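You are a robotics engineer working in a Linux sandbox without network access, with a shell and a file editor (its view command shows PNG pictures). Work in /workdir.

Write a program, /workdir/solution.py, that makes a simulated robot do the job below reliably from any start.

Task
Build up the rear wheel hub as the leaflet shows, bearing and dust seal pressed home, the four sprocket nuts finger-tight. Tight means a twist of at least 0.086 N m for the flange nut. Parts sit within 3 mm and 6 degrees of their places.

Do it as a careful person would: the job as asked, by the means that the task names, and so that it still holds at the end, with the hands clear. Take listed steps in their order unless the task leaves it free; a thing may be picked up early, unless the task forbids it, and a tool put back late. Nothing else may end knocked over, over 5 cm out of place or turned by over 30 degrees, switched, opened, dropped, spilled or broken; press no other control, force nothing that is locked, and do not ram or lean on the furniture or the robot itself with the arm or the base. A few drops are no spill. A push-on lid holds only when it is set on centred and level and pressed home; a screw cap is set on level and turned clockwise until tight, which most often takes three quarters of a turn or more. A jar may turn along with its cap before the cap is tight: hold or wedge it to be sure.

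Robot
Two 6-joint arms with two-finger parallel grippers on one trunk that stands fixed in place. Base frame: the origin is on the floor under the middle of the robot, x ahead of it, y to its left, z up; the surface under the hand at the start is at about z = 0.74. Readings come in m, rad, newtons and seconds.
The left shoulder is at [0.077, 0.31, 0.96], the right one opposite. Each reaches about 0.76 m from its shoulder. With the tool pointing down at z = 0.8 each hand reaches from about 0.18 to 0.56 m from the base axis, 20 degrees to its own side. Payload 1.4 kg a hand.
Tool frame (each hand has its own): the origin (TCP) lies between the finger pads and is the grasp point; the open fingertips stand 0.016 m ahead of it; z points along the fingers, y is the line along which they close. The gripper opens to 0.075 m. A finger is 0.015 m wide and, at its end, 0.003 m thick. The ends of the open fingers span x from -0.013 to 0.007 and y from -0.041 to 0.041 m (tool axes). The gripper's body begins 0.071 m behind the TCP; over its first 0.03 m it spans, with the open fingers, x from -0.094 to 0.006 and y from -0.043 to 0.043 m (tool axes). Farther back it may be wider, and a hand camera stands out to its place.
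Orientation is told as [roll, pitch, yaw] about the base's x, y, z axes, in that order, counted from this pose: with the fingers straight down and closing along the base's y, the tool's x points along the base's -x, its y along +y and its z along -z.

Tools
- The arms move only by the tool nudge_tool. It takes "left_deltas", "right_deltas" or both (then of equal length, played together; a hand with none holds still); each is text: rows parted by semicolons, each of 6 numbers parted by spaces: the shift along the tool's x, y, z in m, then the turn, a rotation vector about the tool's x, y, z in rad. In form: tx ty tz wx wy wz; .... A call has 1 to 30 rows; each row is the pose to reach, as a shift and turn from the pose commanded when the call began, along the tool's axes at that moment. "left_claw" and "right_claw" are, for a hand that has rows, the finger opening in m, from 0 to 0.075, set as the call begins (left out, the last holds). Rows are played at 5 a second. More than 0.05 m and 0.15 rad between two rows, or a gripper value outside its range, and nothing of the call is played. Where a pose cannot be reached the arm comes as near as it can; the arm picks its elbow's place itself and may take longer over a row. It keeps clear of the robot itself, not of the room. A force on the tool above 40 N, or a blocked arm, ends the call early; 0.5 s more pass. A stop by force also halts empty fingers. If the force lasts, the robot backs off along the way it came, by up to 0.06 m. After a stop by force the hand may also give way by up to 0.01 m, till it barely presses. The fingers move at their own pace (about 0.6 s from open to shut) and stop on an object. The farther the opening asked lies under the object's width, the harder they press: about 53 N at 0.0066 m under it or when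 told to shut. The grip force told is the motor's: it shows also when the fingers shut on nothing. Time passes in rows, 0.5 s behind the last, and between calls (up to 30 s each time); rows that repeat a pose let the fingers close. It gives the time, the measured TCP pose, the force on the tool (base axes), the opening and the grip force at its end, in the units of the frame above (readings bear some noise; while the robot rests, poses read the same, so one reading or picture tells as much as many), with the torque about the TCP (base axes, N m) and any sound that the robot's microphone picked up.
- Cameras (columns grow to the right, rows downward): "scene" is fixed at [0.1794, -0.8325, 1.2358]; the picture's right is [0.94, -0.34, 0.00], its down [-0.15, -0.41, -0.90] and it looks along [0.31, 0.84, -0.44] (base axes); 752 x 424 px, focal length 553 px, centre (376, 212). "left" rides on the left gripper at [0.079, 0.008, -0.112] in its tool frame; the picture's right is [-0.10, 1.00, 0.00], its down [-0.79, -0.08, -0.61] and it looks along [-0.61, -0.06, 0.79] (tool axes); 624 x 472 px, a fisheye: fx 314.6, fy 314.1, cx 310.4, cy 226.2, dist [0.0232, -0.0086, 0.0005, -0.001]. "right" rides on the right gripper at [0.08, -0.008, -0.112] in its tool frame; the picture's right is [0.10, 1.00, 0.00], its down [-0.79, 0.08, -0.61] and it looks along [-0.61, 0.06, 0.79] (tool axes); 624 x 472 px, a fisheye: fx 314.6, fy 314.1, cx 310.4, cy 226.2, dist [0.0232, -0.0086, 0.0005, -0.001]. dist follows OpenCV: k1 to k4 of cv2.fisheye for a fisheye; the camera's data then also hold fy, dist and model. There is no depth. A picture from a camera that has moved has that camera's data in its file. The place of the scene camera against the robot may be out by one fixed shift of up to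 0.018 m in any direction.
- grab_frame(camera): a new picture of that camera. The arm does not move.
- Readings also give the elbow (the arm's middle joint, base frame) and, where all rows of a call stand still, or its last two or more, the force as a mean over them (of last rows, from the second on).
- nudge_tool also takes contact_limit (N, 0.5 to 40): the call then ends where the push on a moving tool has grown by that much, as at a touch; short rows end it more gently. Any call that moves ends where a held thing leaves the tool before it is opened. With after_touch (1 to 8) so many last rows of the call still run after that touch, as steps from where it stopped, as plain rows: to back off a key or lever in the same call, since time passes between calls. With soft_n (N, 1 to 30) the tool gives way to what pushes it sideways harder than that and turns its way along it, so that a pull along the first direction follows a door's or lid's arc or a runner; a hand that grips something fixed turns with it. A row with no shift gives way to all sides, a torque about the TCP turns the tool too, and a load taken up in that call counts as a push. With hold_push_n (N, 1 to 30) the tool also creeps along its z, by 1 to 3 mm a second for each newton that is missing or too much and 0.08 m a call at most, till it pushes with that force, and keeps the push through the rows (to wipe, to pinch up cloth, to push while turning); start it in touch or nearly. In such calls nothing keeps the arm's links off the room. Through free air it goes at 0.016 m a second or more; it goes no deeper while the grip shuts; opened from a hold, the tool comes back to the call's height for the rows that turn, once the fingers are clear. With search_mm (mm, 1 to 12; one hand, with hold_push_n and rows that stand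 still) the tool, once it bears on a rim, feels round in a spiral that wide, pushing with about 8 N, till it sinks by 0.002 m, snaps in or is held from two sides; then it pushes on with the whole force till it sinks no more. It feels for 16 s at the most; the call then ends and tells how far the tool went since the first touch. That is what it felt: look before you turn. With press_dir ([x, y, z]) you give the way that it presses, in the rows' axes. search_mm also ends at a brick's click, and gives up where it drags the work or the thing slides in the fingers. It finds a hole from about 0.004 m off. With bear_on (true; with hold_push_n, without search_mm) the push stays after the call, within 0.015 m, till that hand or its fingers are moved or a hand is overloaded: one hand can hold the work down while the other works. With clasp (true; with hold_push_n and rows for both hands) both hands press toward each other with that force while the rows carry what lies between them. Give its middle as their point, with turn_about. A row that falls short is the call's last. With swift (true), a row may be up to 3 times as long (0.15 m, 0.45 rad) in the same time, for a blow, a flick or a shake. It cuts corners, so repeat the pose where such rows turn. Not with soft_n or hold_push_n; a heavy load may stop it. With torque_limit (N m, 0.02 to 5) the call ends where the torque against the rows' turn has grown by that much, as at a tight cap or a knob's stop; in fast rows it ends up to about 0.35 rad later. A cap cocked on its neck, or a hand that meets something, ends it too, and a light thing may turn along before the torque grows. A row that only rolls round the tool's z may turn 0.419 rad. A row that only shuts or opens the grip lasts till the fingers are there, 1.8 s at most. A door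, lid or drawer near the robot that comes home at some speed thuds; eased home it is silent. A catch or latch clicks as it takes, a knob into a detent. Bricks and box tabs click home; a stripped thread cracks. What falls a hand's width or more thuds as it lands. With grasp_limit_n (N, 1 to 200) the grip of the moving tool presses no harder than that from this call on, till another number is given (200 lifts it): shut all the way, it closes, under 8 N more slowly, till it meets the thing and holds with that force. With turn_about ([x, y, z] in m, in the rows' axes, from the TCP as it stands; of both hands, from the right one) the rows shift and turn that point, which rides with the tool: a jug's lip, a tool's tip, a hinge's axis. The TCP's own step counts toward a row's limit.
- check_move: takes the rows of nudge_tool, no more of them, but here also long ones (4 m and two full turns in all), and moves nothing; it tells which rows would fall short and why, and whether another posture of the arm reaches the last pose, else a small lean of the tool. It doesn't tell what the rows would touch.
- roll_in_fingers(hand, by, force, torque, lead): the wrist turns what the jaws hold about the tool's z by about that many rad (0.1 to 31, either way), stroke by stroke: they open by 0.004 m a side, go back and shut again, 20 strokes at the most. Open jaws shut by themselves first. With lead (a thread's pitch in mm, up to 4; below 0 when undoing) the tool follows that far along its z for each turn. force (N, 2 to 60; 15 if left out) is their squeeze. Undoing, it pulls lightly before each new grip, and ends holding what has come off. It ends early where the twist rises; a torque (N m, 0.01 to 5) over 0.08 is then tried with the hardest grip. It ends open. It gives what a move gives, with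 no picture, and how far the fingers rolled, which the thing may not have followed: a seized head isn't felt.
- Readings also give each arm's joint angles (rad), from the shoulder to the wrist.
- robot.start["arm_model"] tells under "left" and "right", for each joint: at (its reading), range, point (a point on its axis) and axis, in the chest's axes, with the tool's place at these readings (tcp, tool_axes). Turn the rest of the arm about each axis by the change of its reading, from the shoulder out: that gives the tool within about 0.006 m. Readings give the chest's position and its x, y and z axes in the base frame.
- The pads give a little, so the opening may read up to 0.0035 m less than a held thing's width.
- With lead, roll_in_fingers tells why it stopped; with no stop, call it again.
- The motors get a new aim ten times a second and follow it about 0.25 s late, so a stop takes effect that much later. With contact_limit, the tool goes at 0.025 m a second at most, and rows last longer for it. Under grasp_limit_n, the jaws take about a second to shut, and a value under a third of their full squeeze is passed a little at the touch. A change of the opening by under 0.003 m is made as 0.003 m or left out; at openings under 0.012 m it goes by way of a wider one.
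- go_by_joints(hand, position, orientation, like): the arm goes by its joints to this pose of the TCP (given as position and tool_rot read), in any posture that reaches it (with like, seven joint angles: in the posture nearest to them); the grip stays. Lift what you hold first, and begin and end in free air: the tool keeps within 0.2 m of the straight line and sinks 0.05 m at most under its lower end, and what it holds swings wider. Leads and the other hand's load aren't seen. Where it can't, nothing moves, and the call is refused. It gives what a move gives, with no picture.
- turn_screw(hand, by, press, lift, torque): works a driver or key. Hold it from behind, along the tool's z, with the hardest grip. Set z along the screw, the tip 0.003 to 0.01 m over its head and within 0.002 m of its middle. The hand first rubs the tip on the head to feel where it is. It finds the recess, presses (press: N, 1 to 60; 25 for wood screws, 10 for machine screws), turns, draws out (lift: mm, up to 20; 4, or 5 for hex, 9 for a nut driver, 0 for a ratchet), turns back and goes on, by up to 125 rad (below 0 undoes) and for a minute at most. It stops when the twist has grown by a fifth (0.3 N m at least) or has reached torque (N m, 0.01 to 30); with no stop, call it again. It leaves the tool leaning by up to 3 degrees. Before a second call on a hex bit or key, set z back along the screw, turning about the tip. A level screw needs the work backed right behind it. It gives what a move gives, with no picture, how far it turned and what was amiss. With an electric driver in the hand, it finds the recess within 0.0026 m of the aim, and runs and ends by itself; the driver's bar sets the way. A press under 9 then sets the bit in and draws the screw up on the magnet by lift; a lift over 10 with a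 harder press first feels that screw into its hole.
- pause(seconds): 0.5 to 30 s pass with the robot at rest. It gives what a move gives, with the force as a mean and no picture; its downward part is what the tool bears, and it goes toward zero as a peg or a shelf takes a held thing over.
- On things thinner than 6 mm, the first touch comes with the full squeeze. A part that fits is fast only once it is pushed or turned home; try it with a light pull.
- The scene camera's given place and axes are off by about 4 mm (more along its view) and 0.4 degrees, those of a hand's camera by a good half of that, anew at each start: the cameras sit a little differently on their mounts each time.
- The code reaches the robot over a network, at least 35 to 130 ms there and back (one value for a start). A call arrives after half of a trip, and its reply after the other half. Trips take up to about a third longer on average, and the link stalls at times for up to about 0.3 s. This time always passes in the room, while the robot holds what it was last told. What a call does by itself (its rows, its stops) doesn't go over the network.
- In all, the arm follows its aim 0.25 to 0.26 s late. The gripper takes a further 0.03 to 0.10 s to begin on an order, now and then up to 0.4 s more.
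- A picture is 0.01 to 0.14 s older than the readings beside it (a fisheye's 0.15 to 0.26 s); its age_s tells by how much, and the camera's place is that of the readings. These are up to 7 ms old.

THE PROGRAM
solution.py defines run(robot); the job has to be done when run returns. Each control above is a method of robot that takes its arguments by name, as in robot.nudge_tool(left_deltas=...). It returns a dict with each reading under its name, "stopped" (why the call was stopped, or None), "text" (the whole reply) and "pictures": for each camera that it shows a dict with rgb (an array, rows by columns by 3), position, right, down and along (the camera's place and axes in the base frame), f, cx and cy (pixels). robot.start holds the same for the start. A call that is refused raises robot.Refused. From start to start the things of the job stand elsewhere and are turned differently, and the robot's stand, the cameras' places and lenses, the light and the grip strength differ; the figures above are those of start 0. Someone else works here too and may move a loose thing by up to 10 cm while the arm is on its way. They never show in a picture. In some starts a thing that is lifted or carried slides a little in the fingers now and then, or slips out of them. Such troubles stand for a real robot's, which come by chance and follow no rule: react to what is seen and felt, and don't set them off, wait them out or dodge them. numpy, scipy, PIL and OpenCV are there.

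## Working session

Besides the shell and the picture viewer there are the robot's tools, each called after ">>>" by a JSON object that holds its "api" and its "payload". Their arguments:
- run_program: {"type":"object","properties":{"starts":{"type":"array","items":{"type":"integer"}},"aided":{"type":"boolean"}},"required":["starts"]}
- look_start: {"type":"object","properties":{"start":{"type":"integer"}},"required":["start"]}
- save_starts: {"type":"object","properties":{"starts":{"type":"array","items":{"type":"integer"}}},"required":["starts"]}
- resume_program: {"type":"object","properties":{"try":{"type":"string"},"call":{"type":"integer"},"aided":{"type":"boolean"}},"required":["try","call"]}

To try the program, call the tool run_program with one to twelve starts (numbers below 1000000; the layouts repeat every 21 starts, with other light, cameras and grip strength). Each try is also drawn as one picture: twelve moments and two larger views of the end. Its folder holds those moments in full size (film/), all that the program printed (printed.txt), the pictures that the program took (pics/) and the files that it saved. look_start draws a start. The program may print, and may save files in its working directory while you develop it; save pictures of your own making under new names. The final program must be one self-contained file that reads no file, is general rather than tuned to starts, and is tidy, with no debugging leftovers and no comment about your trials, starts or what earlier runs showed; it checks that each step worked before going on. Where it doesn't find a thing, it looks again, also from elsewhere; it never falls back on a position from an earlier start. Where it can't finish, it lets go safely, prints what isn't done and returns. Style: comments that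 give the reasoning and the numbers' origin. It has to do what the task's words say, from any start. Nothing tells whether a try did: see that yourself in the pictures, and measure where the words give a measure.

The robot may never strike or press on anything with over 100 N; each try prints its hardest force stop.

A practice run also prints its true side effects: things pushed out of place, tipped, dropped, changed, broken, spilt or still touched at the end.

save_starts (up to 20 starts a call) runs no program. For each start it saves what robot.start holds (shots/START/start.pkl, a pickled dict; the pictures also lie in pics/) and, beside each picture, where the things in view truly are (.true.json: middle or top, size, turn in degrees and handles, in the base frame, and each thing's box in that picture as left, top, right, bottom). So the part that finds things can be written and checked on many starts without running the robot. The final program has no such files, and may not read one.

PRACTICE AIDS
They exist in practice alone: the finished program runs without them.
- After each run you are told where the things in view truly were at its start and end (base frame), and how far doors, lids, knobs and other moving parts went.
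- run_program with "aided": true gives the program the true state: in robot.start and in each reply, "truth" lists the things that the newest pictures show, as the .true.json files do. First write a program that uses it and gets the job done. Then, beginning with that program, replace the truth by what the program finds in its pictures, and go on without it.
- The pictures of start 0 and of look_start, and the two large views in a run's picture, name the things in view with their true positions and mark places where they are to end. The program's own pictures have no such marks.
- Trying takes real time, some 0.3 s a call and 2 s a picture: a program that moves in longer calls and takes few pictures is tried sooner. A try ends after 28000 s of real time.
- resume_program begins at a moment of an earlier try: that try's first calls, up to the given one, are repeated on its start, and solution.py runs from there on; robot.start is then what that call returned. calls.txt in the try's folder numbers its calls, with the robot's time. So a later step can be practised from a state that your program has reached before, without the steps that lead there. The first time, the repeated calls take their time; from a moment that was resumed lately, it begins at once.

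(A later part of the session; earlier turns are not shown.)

View /workdir/v/leaf0.png

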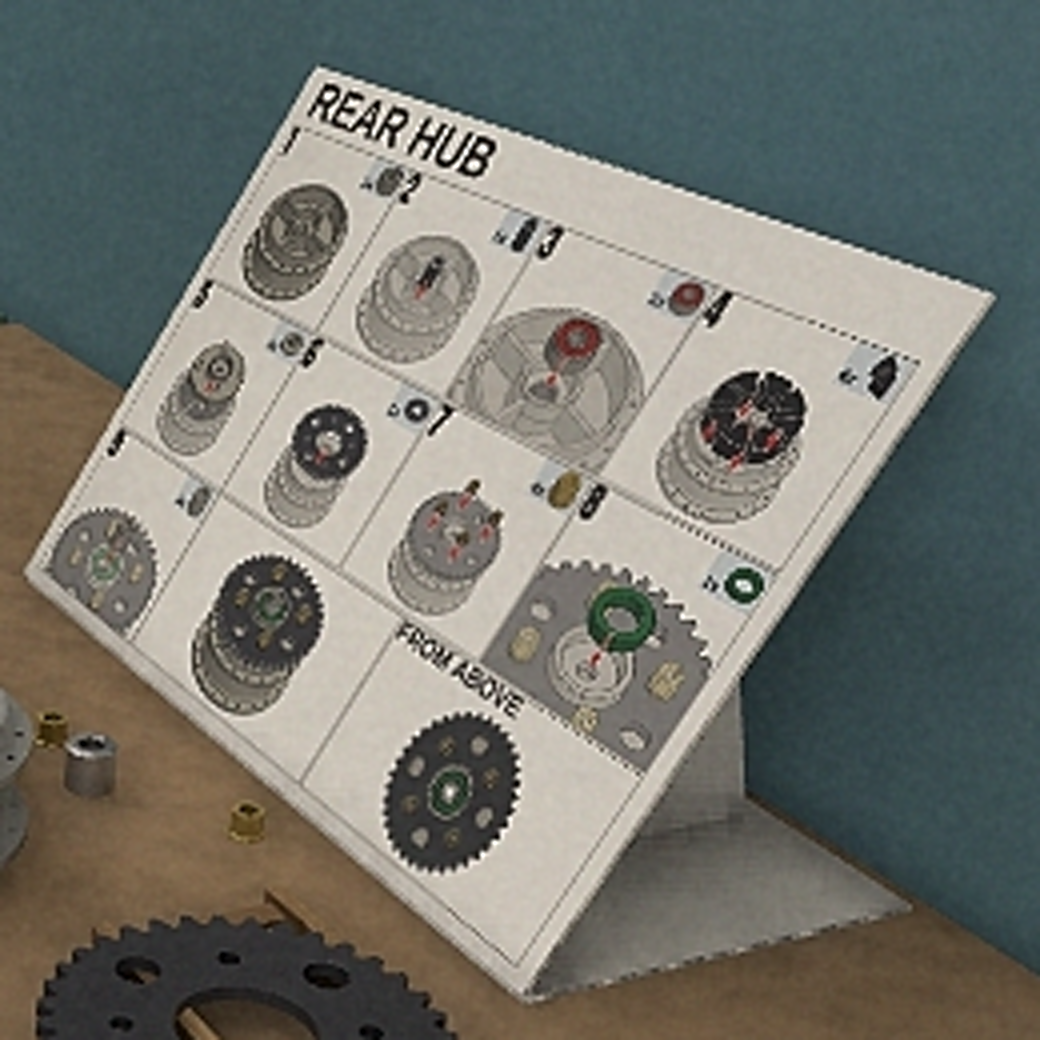

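View /workdir/v/sc0.png

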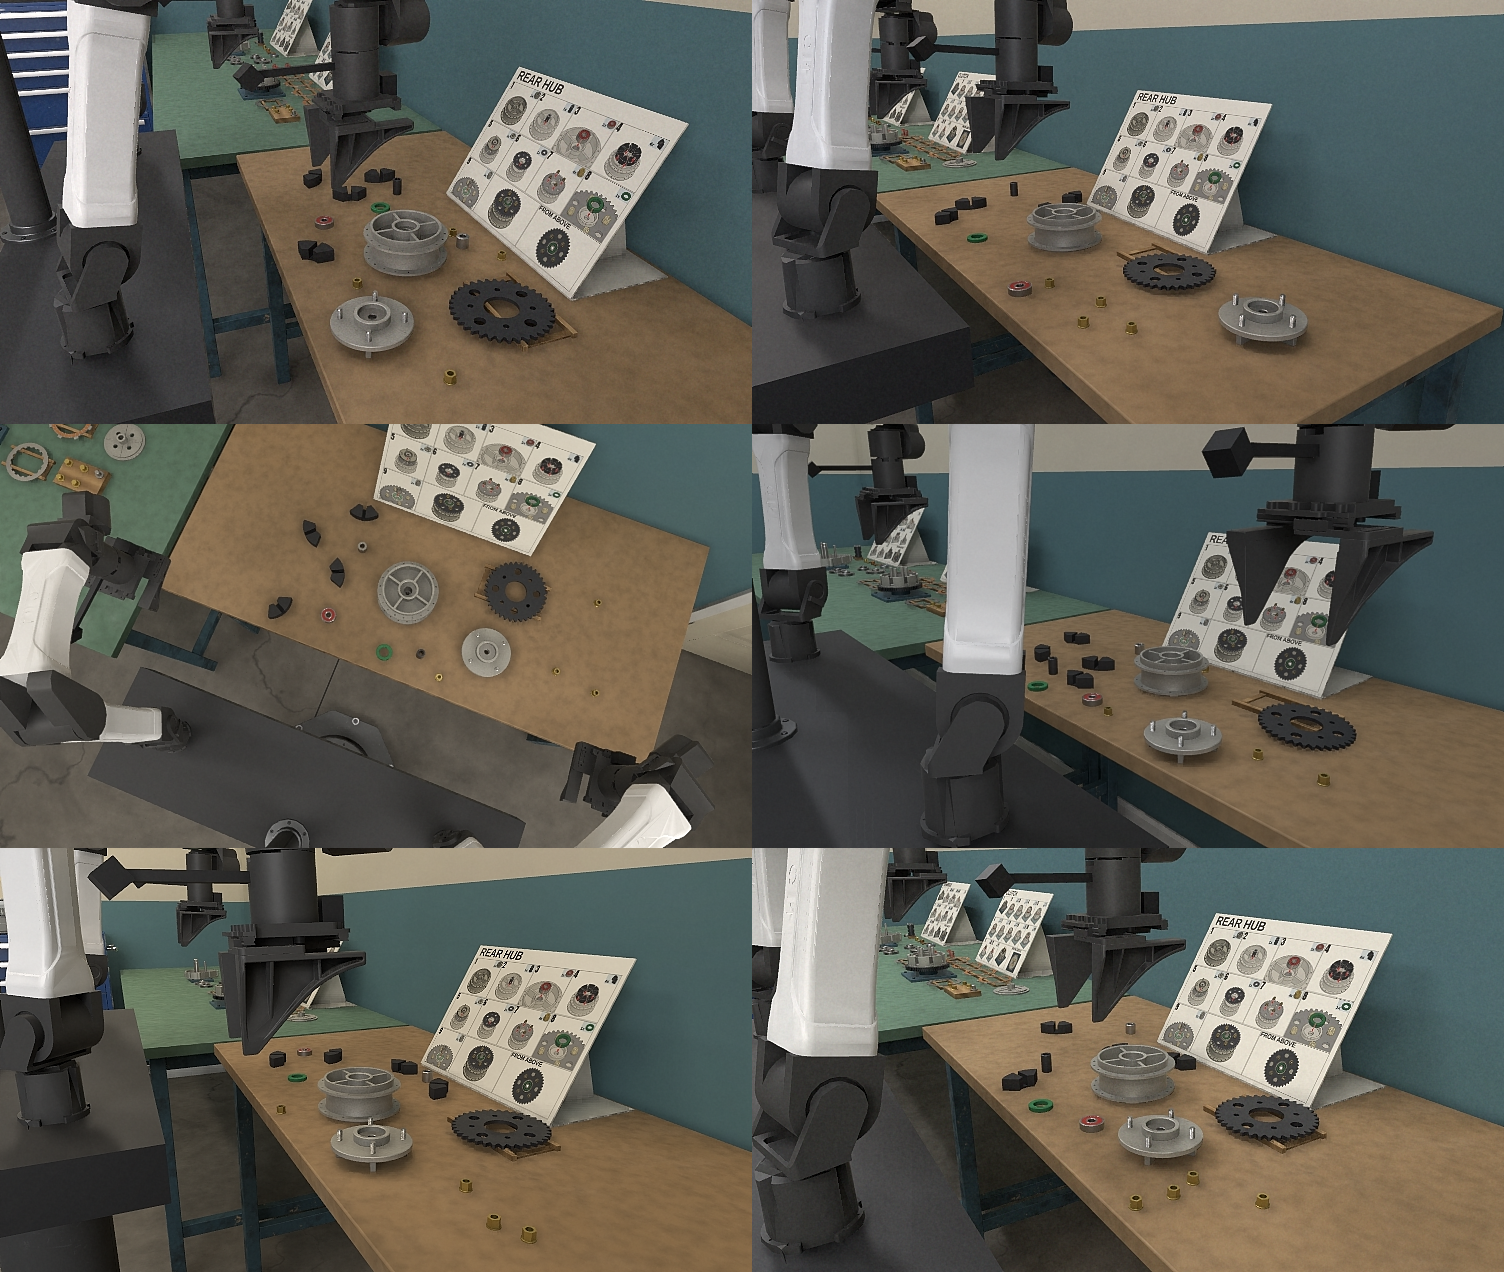

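View /workdir/v/sc6.png

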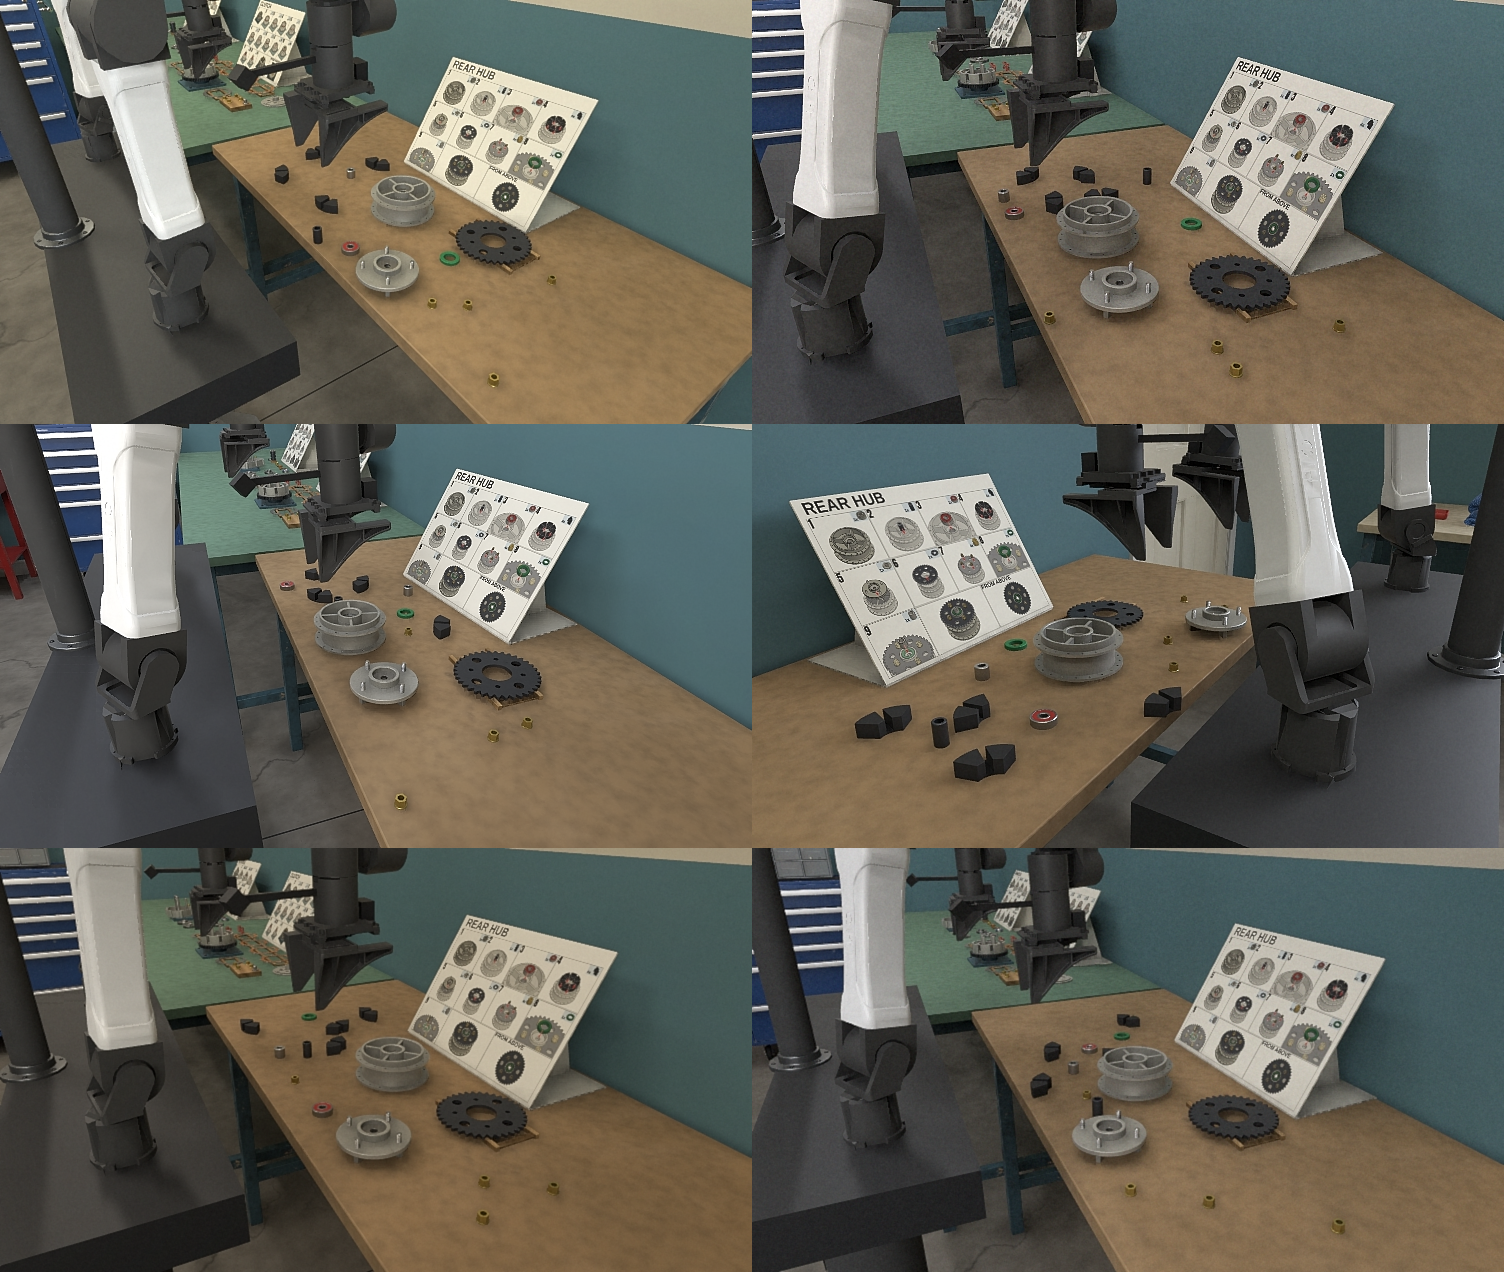

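View /workdir/v/sc12.png

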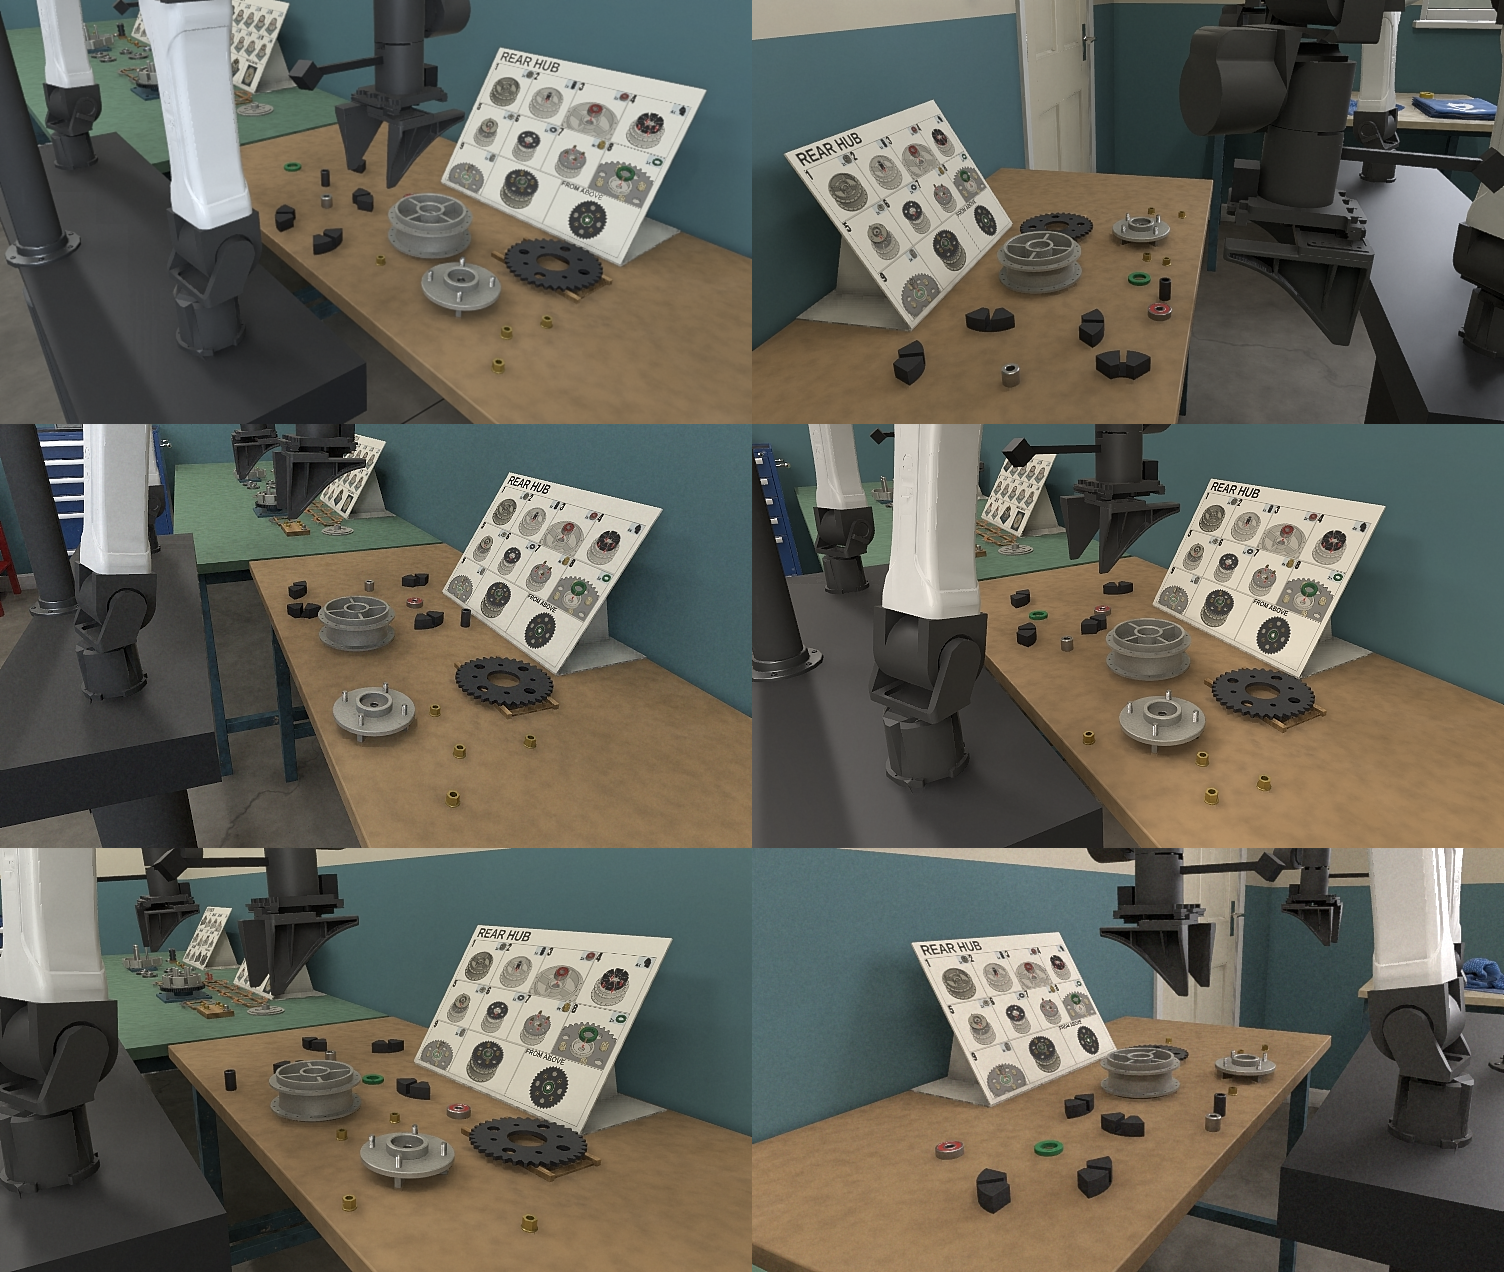

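```bash
cd /workdir; cat > solution.py <<'EOF'
import numpy as np, time, os, sys
from scipy.spatial.transform import Rotation as Rot
R0=np.diag([-1.,1,-1])
def rot(rpy): return Rot.from_euler('xyz',rpy).as_matrix()@R0
def run(robot):
    print(os.getcwd(), sys.version, [a for a in dir(robot) if not a.startswith('_')])
    s=robot.start
    print(s.keys()); print(s.get('truth'))
    st={'r':s}
    def pose(h): return np.array(st['r'][h+'_position']), rot(st['r'][h+'_tool_rot'])
    def move(h,p,R,**k):
        p0,Ra=pose(h)
        d=Ra.T@(np.array(p)-p0); w=Rot.from_matrix(Ra.T@R).as_rotvec()
        n=int(max(1,np.ceil(max(np.linalg.norm(d)/0.03,np.linalg.norm(w)/0.12))))
        rows=';'.join(' '.join('%.5f'%v for v in np.r_[d,w]*(i+1)/n) for i in range(n))
        t=time.time()
        r=robot.nudge_tool(**{h+'_deltas':rows},**k); st['r']=r
        print('goal',p,'wall',time.time()-t, list(r['pictures'].keys())); print(r['text'])
        return r
    r=move('right',[0.50,-0.075,0.90],rot([0,0,0]))
    print({k:v for k,v in r.items() if k not in('pictures','text')})
    t=time.time(); g=robot.grab_frame(camera='right'); print(time.time()-t, g['text'], g.keys())
    move('right',[0.50,-0.075,0.85],rot([0,0,0])); robot.grab_frame(camera='right')
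    move('right',[0.55,-0.075,0.84],rot([0,0,0])); robot.grab_frame(camera='right')
    move('right',[0.55,-0.075,0.86],rot([0,0.4,0])); robot.grab_frame(camera='right')
    move('right',[0.41,-0.255,0.86],rot([0,0,0])); robot.grab_frame(camera='right')
    move('right',[0.41,-0.255,0.82],rot([0,0,0])); robot.grab_frame(camera='right')
    move('right',[0.58,-0.279,0.82],rot([0,0,0])); robot.grab_frame(camera='right')
    move('right',[0.45,-0.374,0.79],rot([0,0,0])); robot.grab_frame(camera='right')
    move('right',[0.38,-0.022,0.90],rot([0,0,0]))
    move('right',[0.38,-0.022,0.80],rot([0,0,0])); robot.grab_frame(camera='right')
    move('right',[0.38,-0.15,0.95],rot([0,0,0]))
    move('left',[0.42,0.089,0.90],rot([0,0,0]))
    move('left',[0.42,0.089,0.79],rot([0,0,0])); robot.grab_frame(camera='left')
    move('left',[0.545,0.118,0.80],rot([0,0,0])); robot.grab_frame(camera='left')
    move('left',[0.60,0.179,0.82],rot([0,0,0])); robot.grab_frame(camera='left')
    robot.grab_frame(camera='scene')
EOF
```

```text
(no output)
```

>>> {"api": "run_program", "payload": {"starts": [0], "aided": true}}

```text
start 0: the program ran to its end; ended at 25 s after 28 calls; force stops 0; side effects: none; picture: runs/003_start0/film.png
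truly, at the start (base frame, m): rear wheel hub middle [0.508, -0.075, 0.771], turned -90.0 degrees; black distance tube middle [0.596, 0.179, 0.757], turned 103.0 degrees; rubber damper middle [0.36, -0.022, 0.751], turned 45.0 degrees; rubber damper middle [0.44, 0.303, 0.751], turned -37.0 degrees; rubber damper middle [0.588, 0.266, 0.751], turned -96.0 degrees; rubber damper middle [0.492, 0.192, 0.751], turned 77.0 degrees; sprocket carrier middle [0.383, -0.255, 0.761], turned -160.0 degrees; chain sprocket middle [0.574, -0.279, 0.752], turned -68.0 degrees; silver axle collar middle [0.619, -0.077, 0.751], turned 1.0 degrees; wheel bearing middle [0.407, 0.089, 0.746], turned 108.0 degrees; green dust seal middle [0.534, 0.118, 0.744], turned -27.0 degrees; flange nut middle [0.623, -0.032, 0.746], turned 98.0 degrees; flange nut middle [0.401, -0.134, 0.746], turned 1.0 degrees; flange nut middle [0.663, -0.138, 0.746], turned 136.0 degrees; flange nut middle [0.443, -0.374, 0.746], turned -75.0 degrees
truly, at the end (base frame, m): rear wheel hub middle [0.508, -0.075, 0.771], turned -90.0 degrees; black distance tube middle [0.596, 0.179, 0.757], turned 103.0 degrees; rubber damper middle [0.36, -0.022, 0.751], turned 45.0 degrees; rubber damper middle [0.44, 0.303, 0.751], turned -37.0 degrees; rubber damper middle [0.588, 0.266, 0.751], turned -96.0 degrees; rubber damper middle [0.492, 0.192, 0.751], turned 77.0 degrees; sprocket carrier middle [0.383, -0.255, 0.761], turned -160.0 degrees; chain sprocket middle [0.574, -0.279, 0.752], turned -68.0 degrees; silver axle collar middle [0.619, -0.077, 0.751], turned 1.0 degrees; wheel bearing middle [0.407, 0.089, 0.746], turned 108.0 degrees; green dust seal middle [0.534, 0.118, 0.744], turned -27.0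 degrees; flange nut middle [0.623, -0.032, 0.746], turned 98.0 degrees; flange nut middle [0.401, -0.134, 0.746], turned 1.0 degrees; flange nut middle [0.663, -0.138, 0.746], turned 136.0 degrees; flange nut middle [0.443, -0.374, 0.746], turned -75.0 degrees; rear hub leaflet middle [0.789, -0.075, 0.873], turned -90.0 degrees
es: [0.482, 0.878, 0.0, 1.332, 0.935, 1.571, 0.483]
left_elbow: [0.258, 0.197, 1.1291]
right_position: [0.3807, -0.1456, 0.9427]
right_tool_rot: [-0.007, 0.0, -0.002]
right_force: [0.0, 0.8, -0.7]
right_wrist_torque: [0.02, -0.01, 0.0]
right_grip_width: 0.075
right_grip_force: 0.1
right_joint angles: [0.403, 0.492, 0.0, 1.358, 1.295, 1.578, 0.405]
right_elbow: [0.1928, -0.243, 1.1929]
left joints allow a turn about the tool's z of: [2.618, -1.571]
chest position: [-0.0001, 0.0001, 0.96]
chest axes: [[1.0, 0.0, 0.0], [0.0, 1.0, 0.0], [0.0, 0.0, 1.0]]
goal [0.545, 0.118, 0.8] wall 0.7020325660705566 []
time: 23.5
left_position: [0.5101, 0.1109, 0.7947]
left_tool_rot: [0.005, 0.003, 0.002]
left_force: [-4.5, 1.0, 1.2]
left_wrist_torque: [-0.02, -0.06, -0.03]
left_grip_width: 0.075
left_grip_force: 0.1
left_joint angles: [0.367, 1.388, 0.0, 0.319, 1.442, 1.574, 0.368]
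left_elbow: [0.3209, 0.2, 1.0079]
left hand out of reach, approached as far as the arm can: row 4 (row 4: the arm can't take that pose from this posture; short by 0.01 m and 0.0 rad)
right_position: [0.3807, -0.1456, 0.9428]
right_tool_rot: [-0.007, 0.0, -0.002]
right_force: [-0.7, -0.1, -0.3]
right_wrist_torque: [0.04, -0.02, -0.05]
right_grip_width: 0.075
right_grip_force: 0.0
right_joint angles: [0.403, 0.492, 0.0, 1.358, 1.295, 1.578, 0.405]
right_elbow: [0.1928, -0.243, 1.1929]
left joints allow a turn about the tool's z of: [0.0, -1.745]
chest position: [-0.0001, 0.0001, 0.96]
chest axes: [[1.0, 0.0, 0.0], [0.0, 1.0, 0.0], [0.0, 0.0, 1.0]]
goal [0.6, 0.179, 0.82] wall 0.4842703342437744 []
time: 24.5
left_position: [0.512, 0.1123, 0.797]
left_tool_rot: [0.004, 0.0, 0.002]
left_force: [-0.8, 0.6, 0.4]
left_wrist_torque: [-0.05, -0.08, 0.07]
left_grip_width: 0.075
left_grip_force: 0.0
left_joint angles: [0.363, 1.412, 0.0, 0.258, 1.473, 1.574, 0.363]
left_elbow: [0.3221, 0.2009, 1.0018]
left hand out of reach, approached as far as the arm can: row 1 (row 1: the arm can't take that pose from this posture; short by 0.027 m and 0.0 rad)
right_position: [0.3807, -0.1456, 0.9428]
right_tool_rot: [-0.007, 0.0, -0.002]
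right_force: [0.0, 0.6, -0.5]
right_wrist_torque: [0.01, -0.03, 0.0]
right_grip_width: 0.075
right_grip_force: 0.0
right_joint angles: [0.403, 0.492, 0.0, 1.358, 1.295, 1.578, 0.405]
right_elbow: [0.1928, -0.243, 1.1929]
left joints allow a turn about the tool's z of: [0.0, -1.745]
chest position: [-0.0001, 0.0001, 0.96]
chest axes: [[1.0, 0.0, 0.0], [0.0, 1.0, 0.0], [0.0, 0.0, 1.0]]
```

```bash
cd /workdir; ls runs/003_start0 runs/003_start0/*/ | head -80; grep -v -e chest -e elbow -e torque -e grip_ runs/003_start0/printed.txt | cut -c1-400 | head -130; cat runs/003_start0/calls.txt | cut -c1-150 | head
```

```text
runs/003_start0:
calls.txt
film
film.png
pics
printed.txt
solution.py

runs/003_start0/film/:
00_0s.png
01_0s.png
02_7s.png
03_7s.png
04_14s.png
05_14s.png
06_21s.png
07_21s.png
08_25s.png
09_25s.png
10_25s.png
11_25s.png

runs/003_start0/pics/:
000_left.json
000_left.png
000_right.json
000_right.png
000_scene.json
000_scene.png
002_right.json
002_right.png
004_right.json
004_right.png
006_right.json
006_right.png
008_right.json
008_right.png
011_right.json
011_right.png
013_right.json
013_right.png
015_right.json
015_right.png
017_right.json
017_right.png
021_right.json
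021_right.png
026_left.json
026_left.png
028_left.json
028_left.png
030_left.json
030_left.png
031_scene.json
031_scene.png
/workdir/runs/003_start0 3.13.15 (main, Aug  5 2026, 12:25:43) [GCC 15.3.0] ['Refused', 'start']
[{'name': 'rear wheel hub', 'centre': [0.508, -0.075, 0.771], 'size': [0.144, 0.144, 0.062], 'yaw': -90.0, 'tilt': 0, 'foot_top_z': [0.74, 0.802]}, {'name': 'black distance tube', 'centre': [0.596, 0.179, 0.757], 'size': [0.019, 0.018, 0.034], 'yaw': 103.0, 'tilt': 0, 'foot_top_z': [0.74, 0.774]}, {'name': 'rubber damper', 'centre': [0.36, -0.022, 0.751], 'size': [0.035, 0.074, 0.022], 'yaw': 45.0
goal [0.5, -0.075, 0.9] wall 0.8599798679351807 []
time: 2.0
left_position: [0.269, 0.4518, 1.0048]
left_tool_rot: [0.023, 0.006, 0.002]
left_force: [-0.3, 0.0, 0.2]
left_joint angles: [-0.529, 0.082, 0.0, 1.642, 1.408, 1.593, -0.527]
right_position: [0.4654, -0.1021, 0.9168]
right_tool_rot: [0.012, -0.012, 0.002]
right_force: [-3.2, -1.7, -1.2]
right_joint angles: [0.414, 0.99, 0.0, 0.611, 1.525, 1.564, 0.41]
right hand out of reach, approached as far as the arm can: row 7 (row 7: joint 4 at its end (1 is at the shoulder); short by 0.021 m and 0.0 rad)
right joints allow a turn about the tool's z of: [1.571, -0.175]
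0.7421884536743164 taken dict_keys(['stopped', 'text', 'taken', 'truth', 'pictures'])
goal [0.5, -0.075, 0.85] wall 0.4699440002441406 []
time: 3.0
left_position: [0.2689, 0.4519, 1.0048]
left_tool_rot: [0.023, 0.006, 0.002]
left_force: [-1.0, 0.8, -0.5]
left_joint angles: [-0.529, 0.082, 0.0, 1.642, 1.408, 1.593, -0.527]
right_position: [0.4795, -0.0917, 0.8869]
right_tool_rot: [0.012, -0.011, 0.002]
right_force: [-9.5, -3.1, -0.8]
right_joint angles: [0.421, 1.127, 0.0, 0.466, 1.534, 1.564, 0.419]
right hand out of reach, approached as far as the arm can: row 2 (row 2: joint 4 at its end (1 is at the shoulder); short by 0.019 m and 0.017 rad)
right joints allow a turn about the tool's z of: [1.571, -0.175]
goal [0.55, -0.075, 0.84] wall 0.35002660751342773 []
time: 3.8
left_position: [0.269, 0.4517, 1.0048]
left_tool_rot: [0.023, 0.006, 0.002]
left_force: [-0.3, 0.7, 0.7]
left_joint angles: [-0.529, 0.082, 0.0, 1.642, 1.408, 1.593, -0.527]
right_position: [0.4814, -0.0903, 0.8842]
right_tool_rot: [0.012, -0.012, 0.002]
right_force: [0.1, -0.2, -0.5]
right_joint angles: [0.421, 1.147, 0.0, 0.438, 1.539, 1.564, 0.419]
right hand out of reach, approached as far as the arm can: row 1 (row 1: joint 4 at its end (1 is at the shoulder); short by 0.026 m and 0.0 rad)
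right joints allow a turn about the tool's z of: [1.571, -0.175]
goal [0.55, -0.075, 0.86] wall 0.336529016494751 []
time: 4.6
left_position: [0.269, 0.4518, 1.0048]
left_tool_rot: [0.023, 0.006, 0.002]
left_force: [-0.2, 0.4, 0.5]
left_joint angles: [-0.529, 0.082, 0.0, 1.642, 1.408, 1.593, -0.527]
right_position: [0.4815, -0.0905, 0.8841]
right_tool_rot: [0.012, -0.012, 0.002]
right_force: [-1.5, -0.6, -0.5]
right_joint angles: [0.421, 1.147, 0.0, 0.438, 1.539, 1.564, 0.419]
right hand out of reach, approached as far as the arm can: row 1 (row 1: joint 4 at its end (1 is at the shoulder); short by 0.018 m and 0.105 rad)
right joints allow a turn about the tool's z of: [1.571, -0.175]
goal [0.41, -0.255, 0.86] wall 0.8971586227416992 []
time: 6.6
left_position: [0.269, 0.4517, 1.0048]
left_tool_rot: [0.023, 0.006, 0.002]
left_force: [-0.1, 0.1, -0.8]
left_joint angles: [-0.527, 0.082, 0.0, 1.642, 1.408, 1.593, -0.527]
right_position: [0.4053, -0.2557, 0.8566]
right_tool_rot: [-0.002, 0.008, -0.005]
right_force: [5.6, 0.7, -0.7]
right_joint angles: [0.113, 0.55, 0.0, 1.621, 0.981, 1.573, 0.119]
right joints allow a turn about the tool's z of: [1.92, -2.269]
goal [0.41, -0.255, 0.82] wall 0.500415563583374 []
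time: 7.6
left_position: [0.269, 0.4518, 1.0048]
left_tool_rot: [0.023, 0.006, 0.002]
left_force: [0.3, -0.1, 0.3]
left_joint angles: [-0.529, 0.082, 0.0, 1.642, 1.408, 1.593, -0.527]
right_position: [0.4099, -0.2549, 0.8247]
right_tool_rot: [-0.002, 0.0, -0.005]
right_force: [0.3, 0.0, 0.8]
right_joint angles: [0.113, 0.607, 0.0, 1.663, 0.871, 1.573, 0.12]
right joints allow a turn about the tool's z of: [1.92, -2.269]
goal [0.58, -0.279, 0.82] wall 0.6970889568328857 []
time: 9.2
left_position: [0.2689, 0.4519, 1.0048]
left_tool_rot: [0.023, 0.006, 0.002]
left_force: [-0.4, -0.6, 0.4]
left_joint angles: [-0.529, 0.082, 0.0, 1.642, 1.408, 1.593, -0.527]
right_position: [0.5446, -0.2759, 0.8182]
right_tool_rot: [-0.002, -0.014, 0.002]
right_force: [-6.2, 0.6, 0.5]
right_joint angles: [0.047, 1.328, 0.0, 0.34, 1.459, 1.574, 0.045]
right hand out of reach, approached as far as the arm can: row 5 (row 5: joint 4 at its end (1 is at the shoulder); short by 0.006 m and 0.0 rad)
right joints allow a turn about the tool's z of: [0.175, -0.175]
goal [0.45, -0.374, 0.79] wall 0.6878135204315186 []
time: 10.9
left_position: [0.269, 0.4516, 1.0048]
left_tool_rot: [0.023, 0.006, 0.002]
left_force: [-0.9, 0.3, 0.2]
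left_joint angles: [-0.527, 0.082, 0.0, 1.642, 1.408, 1.593, -0.527]
right_position: [0.4514, -0.3734, 0.7884]
right_tool_rot: [-0.002, 0.016, -0.004]
right_force: [7.7, -0.4, -1.4]
right_joint angles: [-0.166, 0.841, 0.0, 1.41, 0.904, 1.576, -0.162]
right joints allow a turn about the tool's z of: [2.269, -1.92]
goal [0.38, -0.022, 0.9] wall 1.449589729309082 []
time: 14.1
left_position: [0.269, 0.4518, 1.0048]
left_tool_rot: [0.023, 0.006, 0.002]
left_force: [0.2, -0.4, 0.1]
left_joint angles: [-0.529, 0.082, 0.0, 1.642, 1.408, 1.593, -0.527]
right_position: [0.375, -0.0243, 0.9052]
right_tool_rot: [0.011, -0.003, 0.007]
right_force: [-3.7, -3.0, -2.0]
right_joint angles: [0.653, 0.744, 0.0, 1.103, 1.286, 1.564, 0.646]
right joints allow a turn about the tool's z of: [1.396, -2.793]
goal [0.38, -0.022, 0.8] wall 0.9123680591583252 []
time: 15.4
left_position: [0.269, 0.4517, 1.0048]
left_tool_rot: [0.023, 0.006, 0.002]
left_force: [0.3, 1.4, -0.1]
left_joint angles: [-0.527, 0.082, 0.0, 1.642, 1.408, 1.593, -0.527]
right_position: [0.3814, -0.0219, 0.8013]
right_tool_rot: [-0.007, 0.0, 0.004]
right_force: [3.2, 1.9, 1.6]
right_joint angles: [0.653, 0.88, 0.0, 1.281, 0.984, 1.576, 0.649]
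right joints allow a turn about the tool's z of: [1.396, -2.793]
goal [0.38, -0.15, 0.95] wall 0.8972194194793701 []
time: 17.4
left_position: [0.2689, 0.4518, 1.0048]
left_tool_rot: [0.023, 0.006, 0.002]
left_force: [0.8, -0.2, 0.4]
left_joint angles: [-0.529, 0.082, 0.0, 1.642, 1.408, 1.593, -0.527]
right_position: [0.38, -0.1457, 0.9428]
right_tool_rot: [-0.009, 0.001, 0.0]
right_force: [-2.9, -0.5, -2.8]
right_joint angles: [0.403, 0.492, 0.0, 1.358, 1.299, 1.578, 0.403]
right joints allow a turn about the tool's z of: [1.571, -2.618]
goal [0.42, 0.089, 0.9] wall 1.4793503284454346 []
1 2.0 s nudge_tool
2 2.0 s grab_frame
3 3.0 s nudge_tool
4 3.0 s grab_frame
5 3.8 s nudge_tool
6 3.8 s grab_frame
7 4.6 s nudge_tool
8 4.6 s grab_frame
9 6.6 s nudge_tool
10 6.6 s grab_frame
```

```bash
cd /workdir; cat > mont.py <<'EOF'
import sys,cv2,numpy as np
# usage: mont.py out cols scale files...
out,cols,sc=sys.argv[1],int(sys.argv[2]),float(sys.argv[3]); fs=sys.argv[4:]
ims=[]
for f in fs:
    im=cv2.imread(f); im=cv2.resize(im,None,fx=sc,fy=sc,interpolation=cv2.INTER_AREA if sc<1 else cv2.INTER_CUBIC)
    cv2.putText(im,f.split('/')[-1][:-4],(5,15),0,0.5,(0,255,255),1); ims.append(im)
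H=max(i.shape[0] for i in ims); W=max(i.shape[1] for i in ims)
rows=(len(ims)+cols-1)//cols
M=np.zeros((H*rows,W*cols,3),np.uint8)
for k,im in enumerate(ims): M[k//cols*H:k//cols*H+im.shape[0],k%cols*W:k%cols*W+im.shape[1]]=im
cv2.imwrite(out,M)
EOF
cd runs/003_start0/pics; python3 ../../../mont.py ../../../v/m.png 3 1 004_right.png 011_right.png 013_right.png 015_right.png 017_right.png 021_right.png 026_left.png 028_left.png 030_left.png
```

```text
(no output)
```

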